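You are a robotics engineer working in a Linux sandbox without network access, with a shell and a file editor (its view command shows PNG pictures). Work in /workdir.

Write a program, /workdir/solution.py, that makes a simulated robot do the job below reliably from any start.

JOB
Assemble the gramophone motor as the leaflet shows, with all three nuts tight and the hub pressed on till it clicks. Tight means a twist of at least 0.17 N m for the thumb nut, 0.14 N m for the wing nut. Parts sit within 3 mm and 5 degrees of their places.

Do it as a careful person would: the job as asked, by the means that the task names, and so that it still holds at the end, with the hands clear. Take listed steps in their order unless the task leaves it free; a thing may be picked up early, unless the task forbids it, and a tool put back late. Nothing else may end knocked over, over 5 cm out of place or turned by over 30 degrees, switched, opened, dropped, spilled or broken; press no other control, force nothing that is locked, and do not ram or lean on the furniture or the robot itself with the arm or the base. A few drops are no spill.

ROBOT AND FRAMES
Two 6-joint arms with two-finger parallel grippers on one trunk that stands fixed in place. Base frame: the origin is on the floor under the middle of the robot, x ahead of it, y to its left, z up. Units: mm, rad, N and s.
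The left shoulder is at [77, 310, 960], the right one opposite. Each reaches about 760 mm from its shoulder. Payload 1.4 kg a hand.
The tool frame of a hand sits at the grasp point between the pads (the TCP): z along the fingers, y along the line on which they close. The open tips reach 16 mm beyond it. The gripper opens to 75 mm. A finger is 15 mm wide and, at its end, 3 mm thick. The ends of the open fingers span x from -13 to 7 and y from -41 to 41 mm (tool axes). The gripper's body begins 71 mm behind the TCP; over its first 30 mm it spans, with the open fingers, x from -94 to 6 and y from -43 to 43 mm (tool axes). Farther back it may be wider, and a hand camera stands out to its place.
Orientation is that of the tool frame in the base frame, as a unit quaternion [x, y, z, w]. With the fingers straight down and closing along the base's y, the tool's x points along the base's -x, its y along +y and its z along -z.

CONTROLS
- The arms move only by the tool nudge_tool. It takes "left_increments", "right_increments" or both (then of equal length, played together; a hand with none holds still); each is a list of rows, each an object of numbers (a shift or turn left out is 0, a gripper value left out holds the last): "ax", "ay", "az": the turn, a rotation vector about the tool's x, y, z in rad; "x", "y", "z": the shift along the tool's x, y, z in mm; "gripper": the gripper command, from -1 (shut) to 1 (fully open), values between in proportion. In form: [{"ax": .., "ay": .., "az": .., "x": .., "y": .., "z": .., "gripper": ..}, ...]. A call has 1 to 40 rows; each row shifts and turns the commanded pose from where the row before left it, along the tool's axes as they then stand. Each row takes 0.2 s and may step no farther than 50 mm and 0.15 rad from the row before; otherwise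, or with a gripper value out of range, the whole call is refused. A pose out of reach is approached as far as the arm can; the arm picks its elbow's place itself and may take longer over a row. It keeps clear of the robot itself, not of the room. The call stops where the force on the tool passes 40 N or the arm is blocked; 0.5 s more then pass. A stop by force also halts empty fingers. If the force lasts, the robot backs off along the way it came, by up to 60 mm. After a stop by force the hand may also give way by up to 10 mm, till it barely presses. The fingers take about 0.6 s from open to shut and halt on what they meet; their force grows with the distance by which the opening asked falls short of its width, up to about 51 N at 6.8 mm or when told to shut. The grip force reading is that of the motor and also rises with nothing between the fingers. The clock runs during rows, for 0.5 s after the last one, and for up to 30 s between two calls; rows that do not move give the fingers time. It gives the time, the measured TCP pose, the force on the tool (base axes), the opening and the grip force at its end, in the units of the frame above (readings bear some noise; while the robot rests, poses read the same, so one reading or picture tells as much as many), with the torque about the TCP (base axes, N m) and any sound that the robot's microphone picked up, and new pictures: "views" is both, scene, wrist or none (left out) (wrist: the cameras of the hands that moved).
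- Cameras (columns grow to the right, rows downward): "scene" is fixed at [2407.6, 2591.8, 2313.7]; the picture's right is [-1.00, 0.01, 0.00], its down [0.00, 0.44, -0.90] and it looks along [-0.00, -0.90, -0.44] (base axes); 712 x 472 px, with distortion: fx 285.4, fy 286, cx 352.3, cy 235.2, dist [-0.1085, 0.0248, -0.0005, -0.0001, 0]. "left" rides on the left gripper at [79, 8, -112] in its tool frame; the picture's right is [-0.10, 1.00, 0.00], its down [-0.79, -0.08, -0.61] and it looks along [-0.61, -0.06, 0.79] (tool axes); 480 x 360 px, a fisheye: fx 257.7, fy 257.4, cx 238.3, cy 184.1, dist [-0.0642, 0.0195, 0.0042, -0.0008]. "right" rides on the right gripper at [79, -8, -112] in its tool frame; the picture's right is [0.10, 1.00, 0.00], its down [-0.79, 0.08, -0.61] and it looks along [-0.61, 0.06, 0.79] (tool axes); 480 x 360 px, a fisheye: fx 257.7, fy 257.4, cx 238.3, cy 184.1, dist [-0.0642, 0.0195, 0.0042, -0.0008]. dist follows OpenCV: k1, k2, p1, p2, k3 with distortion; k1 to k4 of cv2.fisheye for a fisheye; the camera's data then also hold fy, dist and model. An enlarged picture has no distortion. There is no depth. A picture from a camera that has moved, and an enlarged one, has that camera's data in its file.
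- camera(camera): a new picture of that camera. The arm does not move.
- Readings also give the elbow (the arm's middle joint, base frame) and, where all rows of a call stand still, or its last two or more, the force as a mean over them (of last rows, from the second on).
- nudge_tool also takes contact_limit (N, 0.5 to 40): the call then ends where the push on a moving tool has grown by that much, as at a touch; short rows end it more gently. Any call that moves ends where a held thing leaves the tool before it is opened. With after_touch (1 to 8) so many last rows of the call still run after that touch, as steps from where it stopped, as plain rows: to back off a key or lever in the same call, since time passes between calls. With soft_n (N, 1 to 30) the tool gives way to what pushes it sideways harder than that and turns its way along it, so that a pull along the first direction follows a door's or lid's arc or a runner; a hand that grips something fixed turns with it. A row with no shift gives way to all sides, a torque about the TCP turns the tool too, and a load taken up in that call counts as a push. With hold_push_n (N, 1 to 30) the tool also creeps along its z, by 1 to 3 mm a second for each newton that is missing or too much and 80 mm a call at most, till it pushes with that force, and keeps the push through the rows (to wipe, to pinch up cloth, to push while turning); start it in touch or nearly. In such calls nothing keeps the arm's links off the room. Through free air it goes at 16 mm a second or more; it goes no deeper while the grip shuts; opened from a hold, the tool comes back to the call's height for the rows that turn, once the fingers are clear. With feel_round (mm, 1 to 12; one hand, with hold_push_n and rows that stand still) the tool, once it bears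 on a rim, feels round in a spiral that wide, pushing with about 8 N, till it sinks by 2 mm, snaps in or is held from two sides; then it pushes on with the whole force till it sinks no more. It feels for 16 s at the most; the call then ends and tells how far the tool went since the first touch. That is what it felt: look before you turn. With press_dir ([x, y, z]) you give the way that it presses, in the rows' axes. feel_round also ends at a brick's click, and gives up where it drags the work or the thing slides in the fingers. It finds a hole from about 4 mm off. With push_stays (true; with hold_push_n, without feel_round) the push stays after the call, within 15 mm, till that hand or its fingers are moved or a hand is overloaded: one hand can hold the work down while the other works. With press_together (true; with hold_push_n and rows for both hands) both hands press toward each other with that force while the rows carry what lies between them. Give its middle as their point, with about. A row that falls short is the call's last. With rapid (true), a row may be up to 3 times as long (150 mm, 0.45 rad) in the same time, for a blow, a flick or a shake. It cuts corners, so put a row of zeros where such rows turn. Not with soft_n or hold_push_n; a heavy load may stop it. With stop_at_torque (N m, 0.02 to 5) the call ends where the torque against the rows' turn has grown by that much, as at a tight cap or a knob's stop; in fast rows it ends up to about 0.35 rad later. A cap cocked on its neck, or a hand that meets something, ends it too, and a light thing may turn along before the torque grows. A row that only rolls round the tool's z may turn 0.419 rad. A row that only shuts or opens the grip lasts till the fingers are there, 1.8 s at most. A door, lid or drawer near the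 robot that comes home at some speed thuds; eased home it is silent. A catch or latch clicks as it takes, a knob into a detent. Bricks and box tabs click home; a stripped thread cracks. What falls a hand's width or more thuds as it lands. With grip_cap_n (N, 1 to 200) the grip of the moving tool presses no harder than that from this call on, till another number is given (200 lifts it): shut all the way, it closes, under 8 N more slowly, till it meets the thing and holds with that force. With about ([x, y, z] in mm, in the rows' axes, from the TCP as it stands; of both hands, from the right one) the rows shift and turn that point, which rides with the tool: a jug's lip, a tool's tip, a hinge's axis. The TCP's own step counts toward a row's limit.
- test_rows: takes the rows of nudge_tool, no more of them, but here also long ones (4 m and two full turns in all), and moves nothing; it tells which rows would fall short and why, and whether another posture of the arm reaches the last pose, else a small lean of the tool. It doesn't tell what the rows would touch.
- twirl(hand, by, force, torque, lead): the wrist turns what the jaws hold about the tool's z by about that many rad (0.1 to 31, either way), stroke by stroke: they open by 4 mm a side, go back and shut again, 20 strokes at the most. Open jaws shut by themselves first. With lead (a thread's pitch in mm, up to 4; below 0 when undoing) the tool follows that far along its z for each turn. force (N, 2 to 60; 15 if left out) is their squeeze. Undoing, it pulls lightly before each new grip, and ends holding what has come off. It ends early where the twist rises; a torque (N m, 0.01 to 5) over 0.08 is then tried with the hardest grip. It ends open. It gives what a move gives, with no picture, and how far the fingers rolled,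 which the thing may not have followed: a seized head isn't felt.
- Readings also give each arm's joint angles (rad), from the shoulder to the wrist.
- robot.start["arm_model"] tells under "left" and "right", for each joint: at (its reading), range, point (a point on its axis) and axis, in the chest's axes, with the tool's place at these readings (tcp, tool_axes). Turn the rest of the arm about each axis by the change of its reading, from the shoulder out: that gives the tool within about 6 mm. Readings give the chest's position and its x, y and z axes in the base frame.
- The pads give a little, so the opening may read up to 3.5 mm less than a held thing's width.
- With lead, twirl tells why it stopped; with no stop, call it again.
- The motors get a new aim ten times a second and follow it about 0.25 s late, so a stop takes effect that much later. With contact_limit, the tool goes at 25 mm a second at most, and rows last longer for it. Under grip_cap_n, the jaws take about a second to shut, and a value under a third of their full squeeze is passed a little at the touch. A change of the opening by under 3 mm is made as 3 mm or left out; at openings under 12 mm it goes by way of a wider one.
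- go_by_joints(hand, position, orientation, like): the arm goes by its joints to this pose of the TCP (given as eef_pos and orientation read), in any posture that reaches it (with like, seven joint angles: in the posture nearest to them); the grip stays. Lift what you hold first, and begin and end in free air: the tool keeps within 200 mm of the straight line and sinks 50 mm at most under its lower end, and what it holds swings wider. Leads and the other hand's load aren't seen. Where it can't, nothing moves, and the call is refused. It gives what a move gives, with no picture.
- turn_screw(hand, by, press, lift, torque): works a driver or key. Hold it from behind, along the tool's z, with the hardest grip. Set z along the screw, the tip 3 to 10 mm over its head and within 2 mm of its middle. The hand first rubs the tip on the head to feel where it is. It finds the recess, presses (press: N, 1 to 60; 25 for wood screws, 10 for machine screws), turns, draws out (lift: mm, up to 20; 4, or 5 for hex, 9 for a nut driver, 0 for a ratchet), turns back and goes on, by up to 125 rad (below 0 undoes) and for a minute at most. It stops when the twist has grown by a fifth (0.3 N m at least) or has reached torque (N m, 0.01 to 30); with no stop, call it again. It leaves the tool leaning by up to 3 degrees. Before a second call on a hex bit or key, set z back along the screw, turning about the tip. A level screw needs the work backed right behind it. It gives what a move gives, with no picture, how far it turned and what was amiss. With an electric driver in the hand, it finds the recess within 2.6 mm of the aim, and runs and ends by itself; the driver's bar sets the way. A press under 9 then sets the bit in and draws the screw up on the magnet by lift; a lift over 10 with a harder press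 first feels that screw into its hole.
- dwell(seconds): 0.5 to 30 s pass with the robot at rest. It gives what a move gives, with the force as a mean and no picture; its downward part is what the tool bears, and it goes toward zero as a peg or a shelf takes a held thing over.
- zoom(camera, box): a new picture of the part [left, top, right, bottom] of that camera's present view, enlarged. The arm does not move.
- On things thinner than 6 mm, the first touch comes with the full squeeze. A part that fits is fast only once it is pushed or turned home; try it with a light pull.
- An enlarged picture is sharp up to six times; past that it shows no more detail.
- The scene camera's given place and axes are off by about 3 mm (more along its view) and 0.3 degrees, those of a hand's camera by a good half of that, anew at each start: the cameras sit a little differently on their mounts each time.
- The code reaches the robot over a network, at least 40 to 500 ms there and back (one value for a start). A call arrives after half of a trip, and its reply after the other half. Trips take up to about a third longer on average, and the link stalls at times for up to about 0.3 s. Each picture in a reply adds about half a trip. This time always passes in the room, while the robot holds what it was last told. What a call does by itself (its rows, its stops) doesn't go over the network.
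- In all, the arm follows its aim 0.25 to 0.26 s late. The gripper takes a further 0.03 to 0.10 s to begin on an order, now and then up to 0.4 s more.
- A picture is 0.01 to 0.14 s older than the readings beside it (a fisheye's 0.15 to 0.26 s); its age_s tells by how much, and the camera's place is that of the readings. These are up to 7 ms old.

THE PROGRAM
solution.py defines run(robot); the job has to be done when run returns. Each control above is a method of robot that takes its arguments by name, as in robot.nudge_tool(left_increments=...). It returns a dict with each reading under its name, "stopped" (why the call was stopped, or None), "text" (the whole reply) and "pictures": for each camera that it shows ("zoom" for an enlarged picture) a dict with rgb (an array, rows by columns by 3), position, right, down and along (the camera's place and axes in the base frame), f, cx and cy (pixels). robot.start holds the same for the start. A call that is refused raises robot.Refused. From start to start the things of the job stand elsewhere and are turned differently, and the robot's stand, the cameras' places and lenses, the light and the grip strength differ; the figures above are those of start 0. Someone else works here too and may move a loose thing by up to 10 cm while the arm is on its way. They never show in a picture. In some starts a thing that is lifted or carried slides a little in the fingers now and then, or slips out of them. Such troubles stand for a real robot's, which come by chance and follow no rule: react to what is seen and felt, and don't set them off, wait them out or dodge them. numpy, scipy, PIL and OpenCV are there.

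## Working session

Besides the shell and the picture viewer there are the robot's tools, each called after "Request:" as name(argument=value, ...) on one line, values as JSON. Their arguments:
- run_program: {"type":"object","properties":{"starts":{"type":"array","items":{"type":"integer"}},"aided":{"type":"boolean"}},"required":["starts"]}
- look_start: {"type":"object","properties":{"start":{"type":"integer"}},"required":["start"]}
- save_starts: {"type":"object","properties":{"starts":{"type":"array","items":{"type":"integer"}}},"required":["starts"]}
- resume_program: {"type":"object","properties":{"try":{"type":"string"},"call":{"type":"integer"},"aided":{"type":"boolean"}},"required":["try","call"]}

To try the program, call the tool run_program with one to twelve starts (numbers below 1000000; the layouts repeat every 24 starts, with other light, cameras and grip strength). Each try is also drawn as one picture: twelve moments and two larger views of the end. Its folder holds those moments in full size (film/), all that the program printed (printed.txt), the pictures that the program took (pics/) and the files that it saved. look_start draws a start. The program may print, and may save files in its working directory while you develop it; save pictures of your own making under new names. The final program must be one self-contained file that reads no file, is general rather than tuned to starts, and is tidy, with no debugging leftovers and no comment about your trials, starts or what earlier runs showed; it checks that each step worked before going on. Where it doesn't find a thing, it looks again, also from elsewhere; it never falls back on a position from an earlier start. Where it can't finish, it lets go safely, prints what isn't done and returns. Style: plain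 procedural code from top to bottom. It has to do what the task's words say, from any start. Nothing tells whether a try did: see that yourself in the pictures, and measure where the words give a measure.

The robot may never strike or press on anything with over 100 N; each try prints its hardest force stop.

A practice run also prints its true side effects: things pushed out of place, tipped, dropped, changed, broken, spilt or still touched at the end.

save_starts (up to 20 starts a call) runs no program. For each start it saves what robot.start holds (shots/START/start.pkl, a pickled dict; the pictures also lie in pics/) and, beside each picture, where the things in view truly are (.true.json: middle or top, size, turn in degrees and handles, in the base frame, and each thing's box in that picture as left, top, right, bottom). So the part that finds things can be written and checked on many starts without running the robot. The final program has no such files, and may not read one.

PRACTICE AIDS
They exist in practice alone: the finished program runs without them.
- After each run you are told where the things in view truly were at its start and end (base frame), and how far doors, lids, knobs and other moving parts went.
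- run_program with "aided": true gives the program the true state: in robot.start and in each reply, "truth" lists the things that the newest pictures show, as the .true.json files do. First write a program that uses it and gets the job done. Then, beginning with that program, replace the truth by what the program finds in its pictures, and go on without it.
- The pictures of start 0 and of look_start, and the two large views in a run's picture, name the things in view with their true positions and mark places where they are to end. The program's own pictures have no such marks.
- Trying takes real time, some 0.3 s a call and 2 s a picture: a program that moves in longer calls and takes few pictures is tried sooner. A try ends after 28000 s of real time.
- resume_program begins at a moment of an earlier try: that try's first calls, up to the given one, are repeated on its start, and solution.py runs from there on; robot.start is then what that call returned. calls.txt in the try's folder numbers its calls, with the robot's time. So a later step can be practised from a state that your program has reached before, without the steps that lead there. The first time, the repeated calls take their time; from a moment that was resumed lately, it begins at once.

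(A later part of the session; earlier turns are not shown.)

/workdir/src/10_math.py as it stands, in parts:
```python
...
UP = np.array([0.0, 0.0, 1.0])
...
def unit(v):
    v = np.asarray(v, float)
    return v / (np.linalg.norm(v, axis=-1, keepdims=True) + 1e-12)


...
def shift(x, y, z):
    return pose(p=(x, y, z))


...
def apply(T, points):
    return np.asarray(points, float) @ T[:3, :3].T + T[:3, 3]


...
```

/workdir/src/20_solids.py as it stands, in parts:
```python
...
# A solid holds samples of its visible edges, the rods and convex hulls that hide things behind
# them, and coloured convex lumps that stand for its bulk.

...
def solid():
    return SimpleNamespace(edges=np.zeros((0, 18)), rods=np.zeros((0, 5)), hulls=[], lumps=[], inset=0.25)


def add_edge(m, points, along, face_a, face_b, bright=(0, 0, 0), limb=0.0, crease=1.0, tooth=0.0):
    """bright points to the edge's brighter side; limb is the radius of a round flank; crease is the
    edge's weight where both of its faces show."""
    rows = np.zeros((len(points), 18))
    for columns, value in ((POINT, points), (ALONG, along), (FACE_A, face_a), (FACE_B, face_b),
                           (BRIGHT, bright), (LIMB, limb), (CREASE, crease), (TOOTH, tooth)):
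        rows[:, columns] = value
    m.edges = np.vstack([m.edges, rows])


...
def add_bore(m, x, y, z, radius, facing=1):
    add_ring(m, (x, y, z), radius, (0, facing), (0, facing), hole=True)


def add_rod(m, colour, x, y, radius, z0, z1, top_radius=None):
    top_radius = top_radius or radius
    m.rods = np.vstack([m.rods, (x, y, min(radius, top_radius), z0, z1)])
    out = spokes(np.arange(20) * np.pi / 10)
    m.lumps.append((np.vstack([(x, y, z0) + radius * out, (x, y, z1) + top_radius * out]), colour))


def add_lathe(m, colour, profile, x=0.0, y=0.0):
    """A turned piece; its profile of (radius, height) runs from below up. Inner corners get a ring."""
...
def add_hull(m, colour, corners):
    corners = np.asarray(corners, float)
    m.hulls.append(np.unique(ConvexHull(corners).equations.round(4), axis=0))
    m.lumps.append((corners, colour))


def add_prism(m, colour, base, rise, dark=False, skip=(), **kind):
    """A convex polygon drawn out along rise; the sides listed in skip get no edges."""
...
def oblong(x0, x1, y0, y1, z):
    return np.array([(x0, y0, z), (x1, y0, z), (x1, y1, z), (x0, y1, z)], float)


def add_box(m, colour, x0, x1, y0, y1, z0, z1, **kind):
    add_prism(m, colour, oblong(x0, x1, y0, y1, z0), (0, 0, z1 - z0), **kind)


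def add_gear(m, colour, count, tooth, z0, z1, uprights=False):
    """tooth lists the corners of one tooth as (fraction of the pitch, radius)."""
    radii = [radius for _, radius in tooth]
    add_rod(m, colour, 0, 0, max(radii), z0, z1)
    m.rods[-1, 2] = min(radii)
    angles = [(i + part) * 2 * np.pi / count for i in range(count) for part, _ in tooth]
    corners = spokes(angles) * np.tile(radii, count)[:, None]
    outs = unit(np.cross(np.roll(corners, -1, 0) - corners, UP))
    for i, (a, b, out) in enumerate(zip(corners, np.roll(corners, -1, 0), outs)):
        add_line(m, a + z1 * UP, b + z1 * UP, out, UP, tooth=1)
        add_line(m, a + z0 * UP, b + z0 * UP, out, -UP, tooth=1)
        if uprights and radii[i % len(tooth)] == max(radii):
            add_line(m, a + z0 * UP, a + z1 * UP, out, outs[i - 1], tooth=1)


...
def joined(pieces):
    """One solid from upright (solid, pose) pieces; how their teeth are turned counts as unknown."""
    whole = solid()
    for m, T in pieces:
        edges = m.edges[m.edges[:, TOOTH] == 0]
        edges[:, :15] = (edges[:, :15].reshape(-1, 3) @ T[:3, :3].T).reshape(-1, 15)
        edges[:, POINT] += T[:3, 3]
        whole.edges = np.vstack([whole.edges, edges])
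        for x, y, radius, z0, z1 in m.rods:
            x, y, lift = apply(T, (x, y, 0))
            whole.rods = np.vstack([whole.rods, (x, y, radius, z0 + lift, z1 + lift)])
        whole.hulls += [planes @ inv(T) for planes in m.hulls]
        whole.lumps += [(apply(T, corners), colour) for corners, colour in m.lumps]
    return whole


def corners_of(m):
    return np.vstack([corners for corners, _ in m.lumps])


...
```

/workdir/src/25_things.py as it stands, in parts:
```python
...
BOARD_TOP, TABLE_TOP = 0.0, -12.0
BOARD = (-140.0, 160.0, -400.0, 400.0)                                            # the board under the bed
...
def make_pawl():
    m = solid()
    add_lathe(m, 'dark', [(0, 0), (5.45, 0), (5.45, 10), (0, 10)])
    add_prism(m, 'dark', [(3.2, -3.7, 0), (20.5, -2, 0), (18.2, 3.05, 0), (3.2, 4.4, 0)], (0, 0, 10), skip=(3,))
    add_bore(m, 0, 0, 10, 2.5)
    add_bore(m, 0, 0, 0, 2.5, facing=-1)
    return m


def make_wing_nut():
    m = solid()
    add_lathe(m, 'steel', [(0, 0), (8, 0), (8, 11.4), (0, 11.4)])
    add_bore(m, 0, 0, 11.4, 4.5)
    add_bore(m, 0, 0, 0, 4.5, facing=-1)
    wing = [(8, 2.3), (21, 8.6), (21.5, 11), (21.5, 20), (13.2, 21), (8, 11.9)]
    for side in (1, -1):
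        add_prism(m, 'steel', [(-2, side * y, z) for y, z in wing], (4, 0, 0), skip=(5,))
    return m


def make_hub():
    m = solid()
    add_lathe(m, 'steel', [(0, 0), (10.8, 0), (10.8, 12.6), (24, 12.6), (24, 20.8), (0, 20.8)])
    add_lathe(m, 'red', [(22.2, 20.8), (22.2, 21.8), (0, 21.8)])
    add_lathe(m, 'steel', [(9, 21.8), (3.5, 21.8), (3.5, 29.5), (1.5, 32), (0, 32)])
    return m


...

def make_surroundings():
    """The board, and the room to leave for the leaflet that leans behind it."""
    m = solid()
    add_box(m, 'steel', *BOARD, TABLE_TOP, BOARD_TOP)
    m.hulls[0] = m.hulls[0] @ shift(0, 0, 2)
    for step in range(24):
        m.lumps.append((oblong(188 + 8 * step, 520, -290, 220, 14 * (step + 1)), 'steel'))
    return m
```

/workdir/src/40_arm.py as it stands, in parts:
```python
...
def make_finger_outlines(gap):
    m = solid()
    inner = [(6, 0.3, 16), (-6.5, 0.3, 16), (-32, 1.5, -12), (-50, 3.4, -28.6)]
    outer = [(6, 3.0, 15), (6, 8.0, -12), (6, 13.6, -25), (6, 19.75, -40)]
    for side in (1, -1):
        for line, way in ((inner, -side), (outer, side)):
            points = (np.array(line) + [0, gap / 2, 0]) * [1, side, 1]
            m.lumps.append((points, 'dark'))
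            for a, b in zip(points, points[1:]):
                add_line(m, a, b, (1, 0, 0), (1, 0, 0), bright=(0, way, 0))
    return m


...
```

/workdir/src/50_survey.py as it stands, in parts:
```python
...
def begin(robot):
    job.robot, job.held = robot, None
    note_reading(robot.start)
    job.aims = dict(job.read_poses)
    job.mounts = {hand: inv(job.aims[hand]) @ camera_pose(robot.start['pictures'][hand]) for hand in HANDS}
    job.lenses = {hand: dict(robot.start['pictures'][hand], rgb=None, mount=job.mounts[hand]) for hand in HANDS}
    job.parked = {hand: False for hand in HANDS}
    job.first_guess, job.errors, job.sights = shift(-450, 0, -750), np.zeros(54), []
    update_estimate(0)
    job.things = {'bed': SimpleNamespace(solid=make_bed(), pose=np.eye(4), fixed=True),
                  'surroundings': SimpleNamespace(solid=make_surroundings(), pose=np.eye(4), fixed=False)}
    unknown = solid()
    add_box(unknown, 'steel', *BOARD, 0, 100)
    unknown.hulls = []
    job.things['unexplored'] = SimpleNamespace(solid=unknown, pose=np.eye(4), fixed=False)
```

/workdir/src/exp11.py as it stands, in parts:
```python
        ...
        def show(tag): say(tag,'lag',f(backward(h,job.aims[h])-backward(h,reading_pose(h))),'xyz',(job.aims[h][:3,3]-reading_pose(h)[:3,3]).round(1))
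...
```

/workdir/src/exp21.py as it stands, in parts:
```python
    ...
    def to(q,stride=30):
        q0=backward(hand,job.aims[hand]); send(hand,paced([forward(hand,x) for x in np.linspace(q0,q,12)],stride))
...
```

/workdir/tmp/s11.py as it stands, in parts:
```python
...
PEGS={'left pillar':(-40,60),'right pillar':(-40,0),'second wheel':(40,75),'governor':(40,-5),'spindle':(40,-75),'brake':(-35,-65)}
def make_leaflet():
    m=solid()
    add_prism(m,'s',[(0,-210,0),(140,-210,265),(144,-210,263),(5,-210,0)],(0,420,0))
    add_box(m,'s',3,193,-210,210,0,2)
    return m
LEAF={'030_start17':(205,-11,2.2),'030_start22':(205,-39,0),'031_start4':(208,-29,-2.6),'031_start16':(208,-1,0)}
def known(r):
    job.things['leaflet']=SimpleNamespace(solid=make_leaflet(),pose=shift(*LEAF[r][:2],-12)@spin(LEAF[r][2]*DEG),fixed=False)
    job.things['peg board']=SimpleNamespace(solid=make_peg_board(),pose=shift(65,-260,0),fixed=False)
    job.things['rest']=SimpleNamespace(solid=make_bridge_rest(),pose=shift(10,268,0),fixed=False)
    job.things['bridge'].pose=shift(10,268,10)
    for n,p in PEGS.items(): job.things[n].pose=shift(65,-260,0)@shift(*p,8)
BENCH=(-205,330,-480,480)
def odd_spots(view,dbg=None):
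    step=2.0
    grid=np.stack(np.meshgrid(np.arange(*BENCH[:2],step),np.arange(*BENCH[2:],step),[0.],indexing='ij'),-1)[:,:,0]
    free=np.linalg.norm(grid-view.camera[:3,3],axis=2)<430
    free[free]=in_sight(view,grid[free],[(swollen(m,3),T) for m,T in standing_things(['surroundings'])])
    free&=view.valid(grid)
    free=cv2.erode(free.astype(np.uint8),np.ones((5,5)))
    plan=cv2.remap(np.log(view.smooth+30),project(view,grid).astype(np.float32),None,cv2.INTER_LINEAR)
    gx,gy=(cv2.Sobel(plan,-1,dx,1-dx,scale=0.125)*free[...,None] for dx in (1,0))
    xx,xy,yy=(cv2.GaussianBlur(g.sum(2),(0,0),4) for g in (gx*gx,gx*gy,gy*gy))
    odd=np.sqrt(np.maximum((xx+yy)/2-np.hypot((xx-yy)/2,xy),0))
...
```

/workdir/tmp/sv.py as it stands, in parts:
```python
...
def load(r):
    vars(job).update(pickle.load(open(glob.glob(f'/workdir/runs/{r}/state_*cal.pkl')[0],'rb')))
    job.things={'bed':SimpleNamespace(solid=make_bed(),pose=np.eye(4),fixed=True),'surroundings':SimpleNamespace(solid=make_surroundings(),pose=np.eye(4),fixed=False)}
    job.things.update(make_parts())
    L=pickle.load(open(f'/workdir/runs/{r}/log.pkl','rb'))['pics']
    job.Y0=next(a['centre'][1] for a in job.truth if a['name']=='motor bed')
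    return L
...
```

View /workdir/tmp/g7w.png

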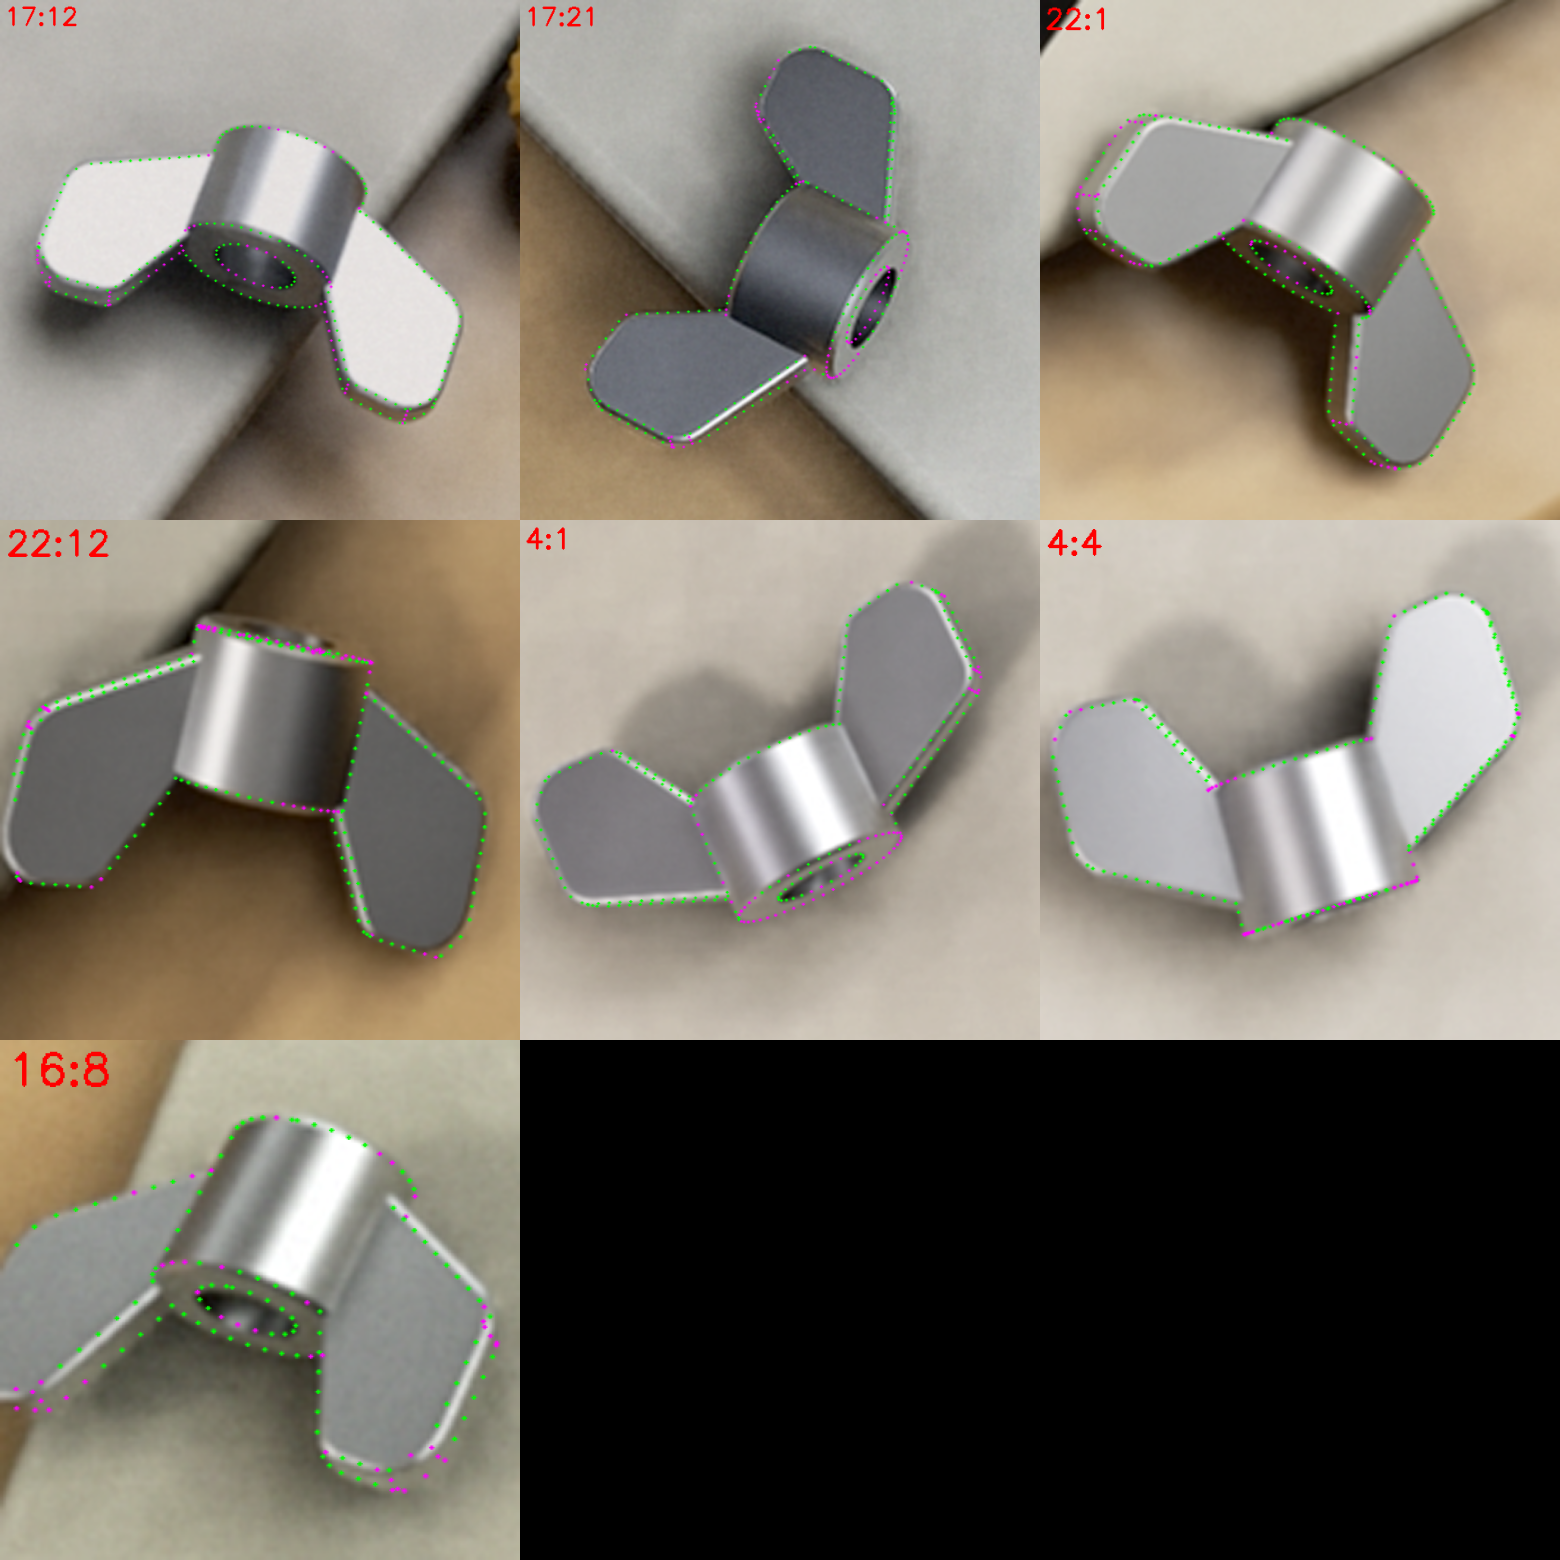

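View /workdir/tmp/g7p.png

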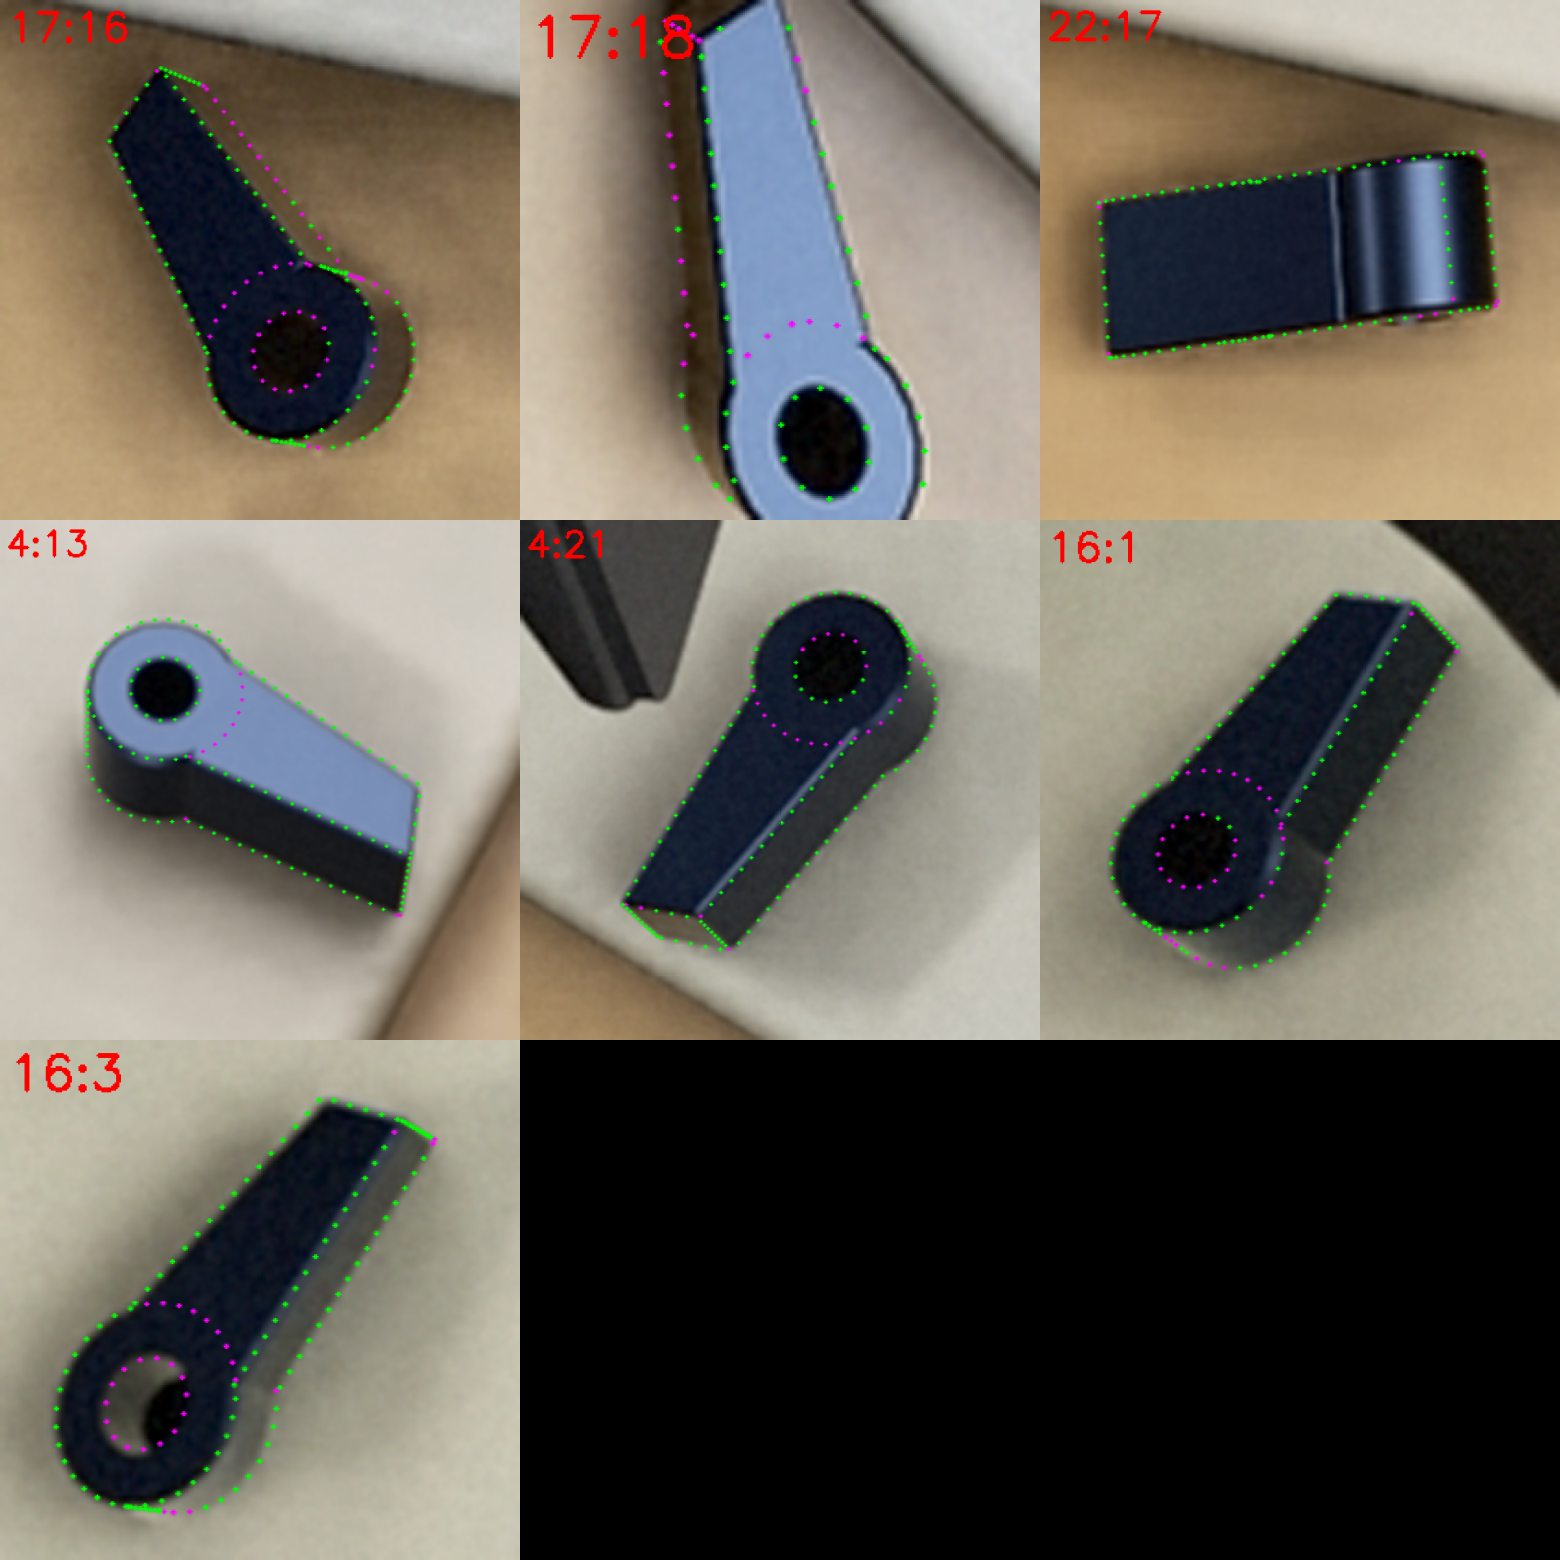

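```bash
cd /workdir; cp -r src tmp/src_ctx6; python3 - <<'EOF'
import re
for f in ('20_solids','25_things','40_arm','50_survey'):
    p=f'src/{f}.py'; s=open(p).read()
    s=re.sub(r"\(m, '(steel|dark|brass|red|green|wood)', ","(m, ",s)
    s=s.replace("(m, colour, ","(m, ").replace("add_box(unknown, 'steel', ","add_box(unknown, ")
    s=s.replace("m.lumps.append((np.vstack([(x, y, z0) + radius * out, (x, y, z1) + top_radius * out]), colour))","m.lumps.append(np.vstack([(x, y, z0) + radius * out, (x, y, z1) + top_radius * out]))")
    s=s.replace("m.lumps.append((corners, colour))","m.lumps.append(corners)")
    s=s.replace("whole.lumps += [(apply(T, corners), colour) for corners, colour in m.lumps]","whole.lumps += [apply(T, corners) for corners in m.lumps]")
    s=s.replace("return np.vstack([corners for corners, _ in m.lumps])","return np.vstack(m.lumps)")
    s=s.replace("m.lumps.append((points, 'dark'))","m.lumps.append(points)")
    s=s.replace("for corners, _ in m.lumps]","for corners in m.lumps]")
    s=s.replace("and coloured convex lumps","and convex lumps")
    open(p,'w').write(s)
p='src/20_solids.py'; s=open(p).read()
s=s.replace('''    edge's weight where both of its faces show."""''','''    edge's weight where both of its faces show; tooth is the pitch of the teeth that it belongs to."""''')
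s=s.replace('''    outs = unit(np.cross(np.roll(corners, -1, 0) - corners, UP))
''','''    outs, pitch = unit(np.cross(np.roll(corners, -1, 0) - corners, UP)), 2 * np.pi * max(radii) / count
''').replace("tooth=1)","tooth=pitch)")
open(p,'w').write(s)
p='src/25_things.py'; s=open(p).read()
s=s.replace('''    add_prism(m, [(3.2, -3.7, 0), (20.5, -2, 0), (18.2, 3.05, 0), (3.2, 4.4, 0)], (0, 0, 10), skip=(3,))
''','''    m.edges = m.edges[m.edges[:, 0] < 3.6]
    add_prism(m, [(3.4, -3.7, 0), (20.8, -1.7, 0), (18.7, 3.3, 0), (3.4, 4.45, 0)], (0, 0, 10), skip=(3,))
''').replace("add_bore(m, 0, 0, 10, 2.5)\n    add_bore(m, 0, 0, 0, 2.5, facing=-1)","add_bore(m, 0, 0, 10, 2.45)\n    add_bore(m, 0, 0, 0, 2.45, facing=-1)")
a=s.index("def make_wing_nut"); b=s.index("def make_hub")
s=s[:a]+'''def make_wing_nut():
    m = solid()
    add_lathe(m, [(0, 0), (8, 0), (8, 11.5), (0, 11.5)])
    add_bore(m, 0, 0, 11.5, 4.25)
    add_bore(m, 0, 0, 0, 4.25, facing=-1)
    wing = [(7.7, 2.3), (19.8, 8.4), (20.9, 10), (20.9, 18.7), (18.8, 21), (12.5, 20.5), (7.7, 12)]
    for side in (1, -1):
        add_prism(m, [(-2, side * y, z) for y, z in wing], (4, 0, 0), skip=(6,))
    return m


'''+s[b:]
a=s.index("def make_surroundings")
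s=s[:a]+'''def make_leaflet():
    """A sheet that leans back on its foot; its bulk rises in steps."""
    m = solid()
    add_prism(m, [(0, -210, 0), (140, -210, 265), (144, -210, 263), (5, -210, 0)], (0, 420, 0))
    add_box(m, 3, 193, -210, 210, 0, 2)
    m.lumps = [np.vstack([oblong(x, 193, -210, 210, z) for z in (0, (x + 7) * 265 / 140)]) for x in range(0, 140, 7)]
    return m


def make_board():
    m = solid()
    add_box(m, *BOARD, TABLE_TOP, BOARD_TOP)
    m.hulls[0] = m.hulls[0] @ shift(0, 0, 2)
    return m


def make_unexplored():
    """The room that is left free till the bench has been looked over."""
    m = solid()
    m.lumps = [oblong(*BOARD, 100)] + [oblong(188 + 8 * step, 520, -290, 220, 14 * (step + 1)) for step in range(24)]
    return m

'''
open(p,'w').write(s)
EOF
grep -n "colour\|'steel'\|'dark'" src/[1-8]*.py; python3 - <<'EOF'
import pickle,numpy as np
W=pickle.load(open('/workdir/tmp/wp.pkl','rb'))
for r,i,T in W['wing nut']: print(r,i,np.degrees(np.arcsin(T[2,:3])).round(0))
L=pickle.load(open('/workdir/runs/029_start1/log.pkl','rb'))['moves']
for m in L:
    if 'heard' in m['rep']['text']: print(m['call'],m['rep'].keys(),m['rep']['text'][-300:])
print(set(m['rep']['stopped'] for m in L))
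EOF
grep -h "STOPPED" runs/*/printed.txt | sed 's/^[^]]*] //' | cut -c1-200 | sort | uniq -c | sort -rn | head -20; grep -h "heard" runs/*/printed.txt | cut -c1-200 | head
```

```text
src/30_vision.py:4:    """A pinhole picture with its colour gradients; camera is the camera's pose."""
030_start17 12 [89. -1. -0.]
030_start17 21 [83. -7.  2.]
030_start22 1 [68. 20. -9.]
030_start22 12 [65. 25. -4.]
031_start4 1 [83.  7. -0.]
031_start4 4 [71. 18.  2.]
031_start16 8 [86. -4.  1.]
445 dict_keys(['stopped', 'text', 'clock', 'left_eef_pos', 'left_orientation', 'left_ft_force', 'left_wrist_torque', 'left_finger_gap', 'left_gripper_force', 'left_joint angles', 'left_elbow', 'right_eef_pos', 'right_orientation', 'right_ft_force', 'right_wrist_torque', 'right_finger_gap', 'right_gripper_force', 'right_joint angles', 'right_elbow', "left joints allow a turn about the tool's z of", 'chest position', 'chest axes', 'head pan, tilt', 'heard']) [-0.449, -0.024, 0.0, 1.789, 1.354, 1.564, -0.367]
right_elbow: [72.1, -306.0, 1223.9]
left joints allow a turn about the tool's z of: [2.094, -2.094]
chest position: [-0.1, -0.0, 960.0]
chest axes: [[1.0, 0.0, 0.0003], [0.0, 1.0, 0.0], [-0.0003, 0.0, 1.0]]
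head pan, tilt: [0.072, 0.998]
heard: snap
{None}
      1 STOPPED stopped in row 9 (left hand): the torque grew by the amount asked; the commanded pose is now the measured one
      1 STOPPED stopped in row 2 (right hand): it sank and bears again, or is held from two sides; the commanded pose is now the measured one
heard: snap
```

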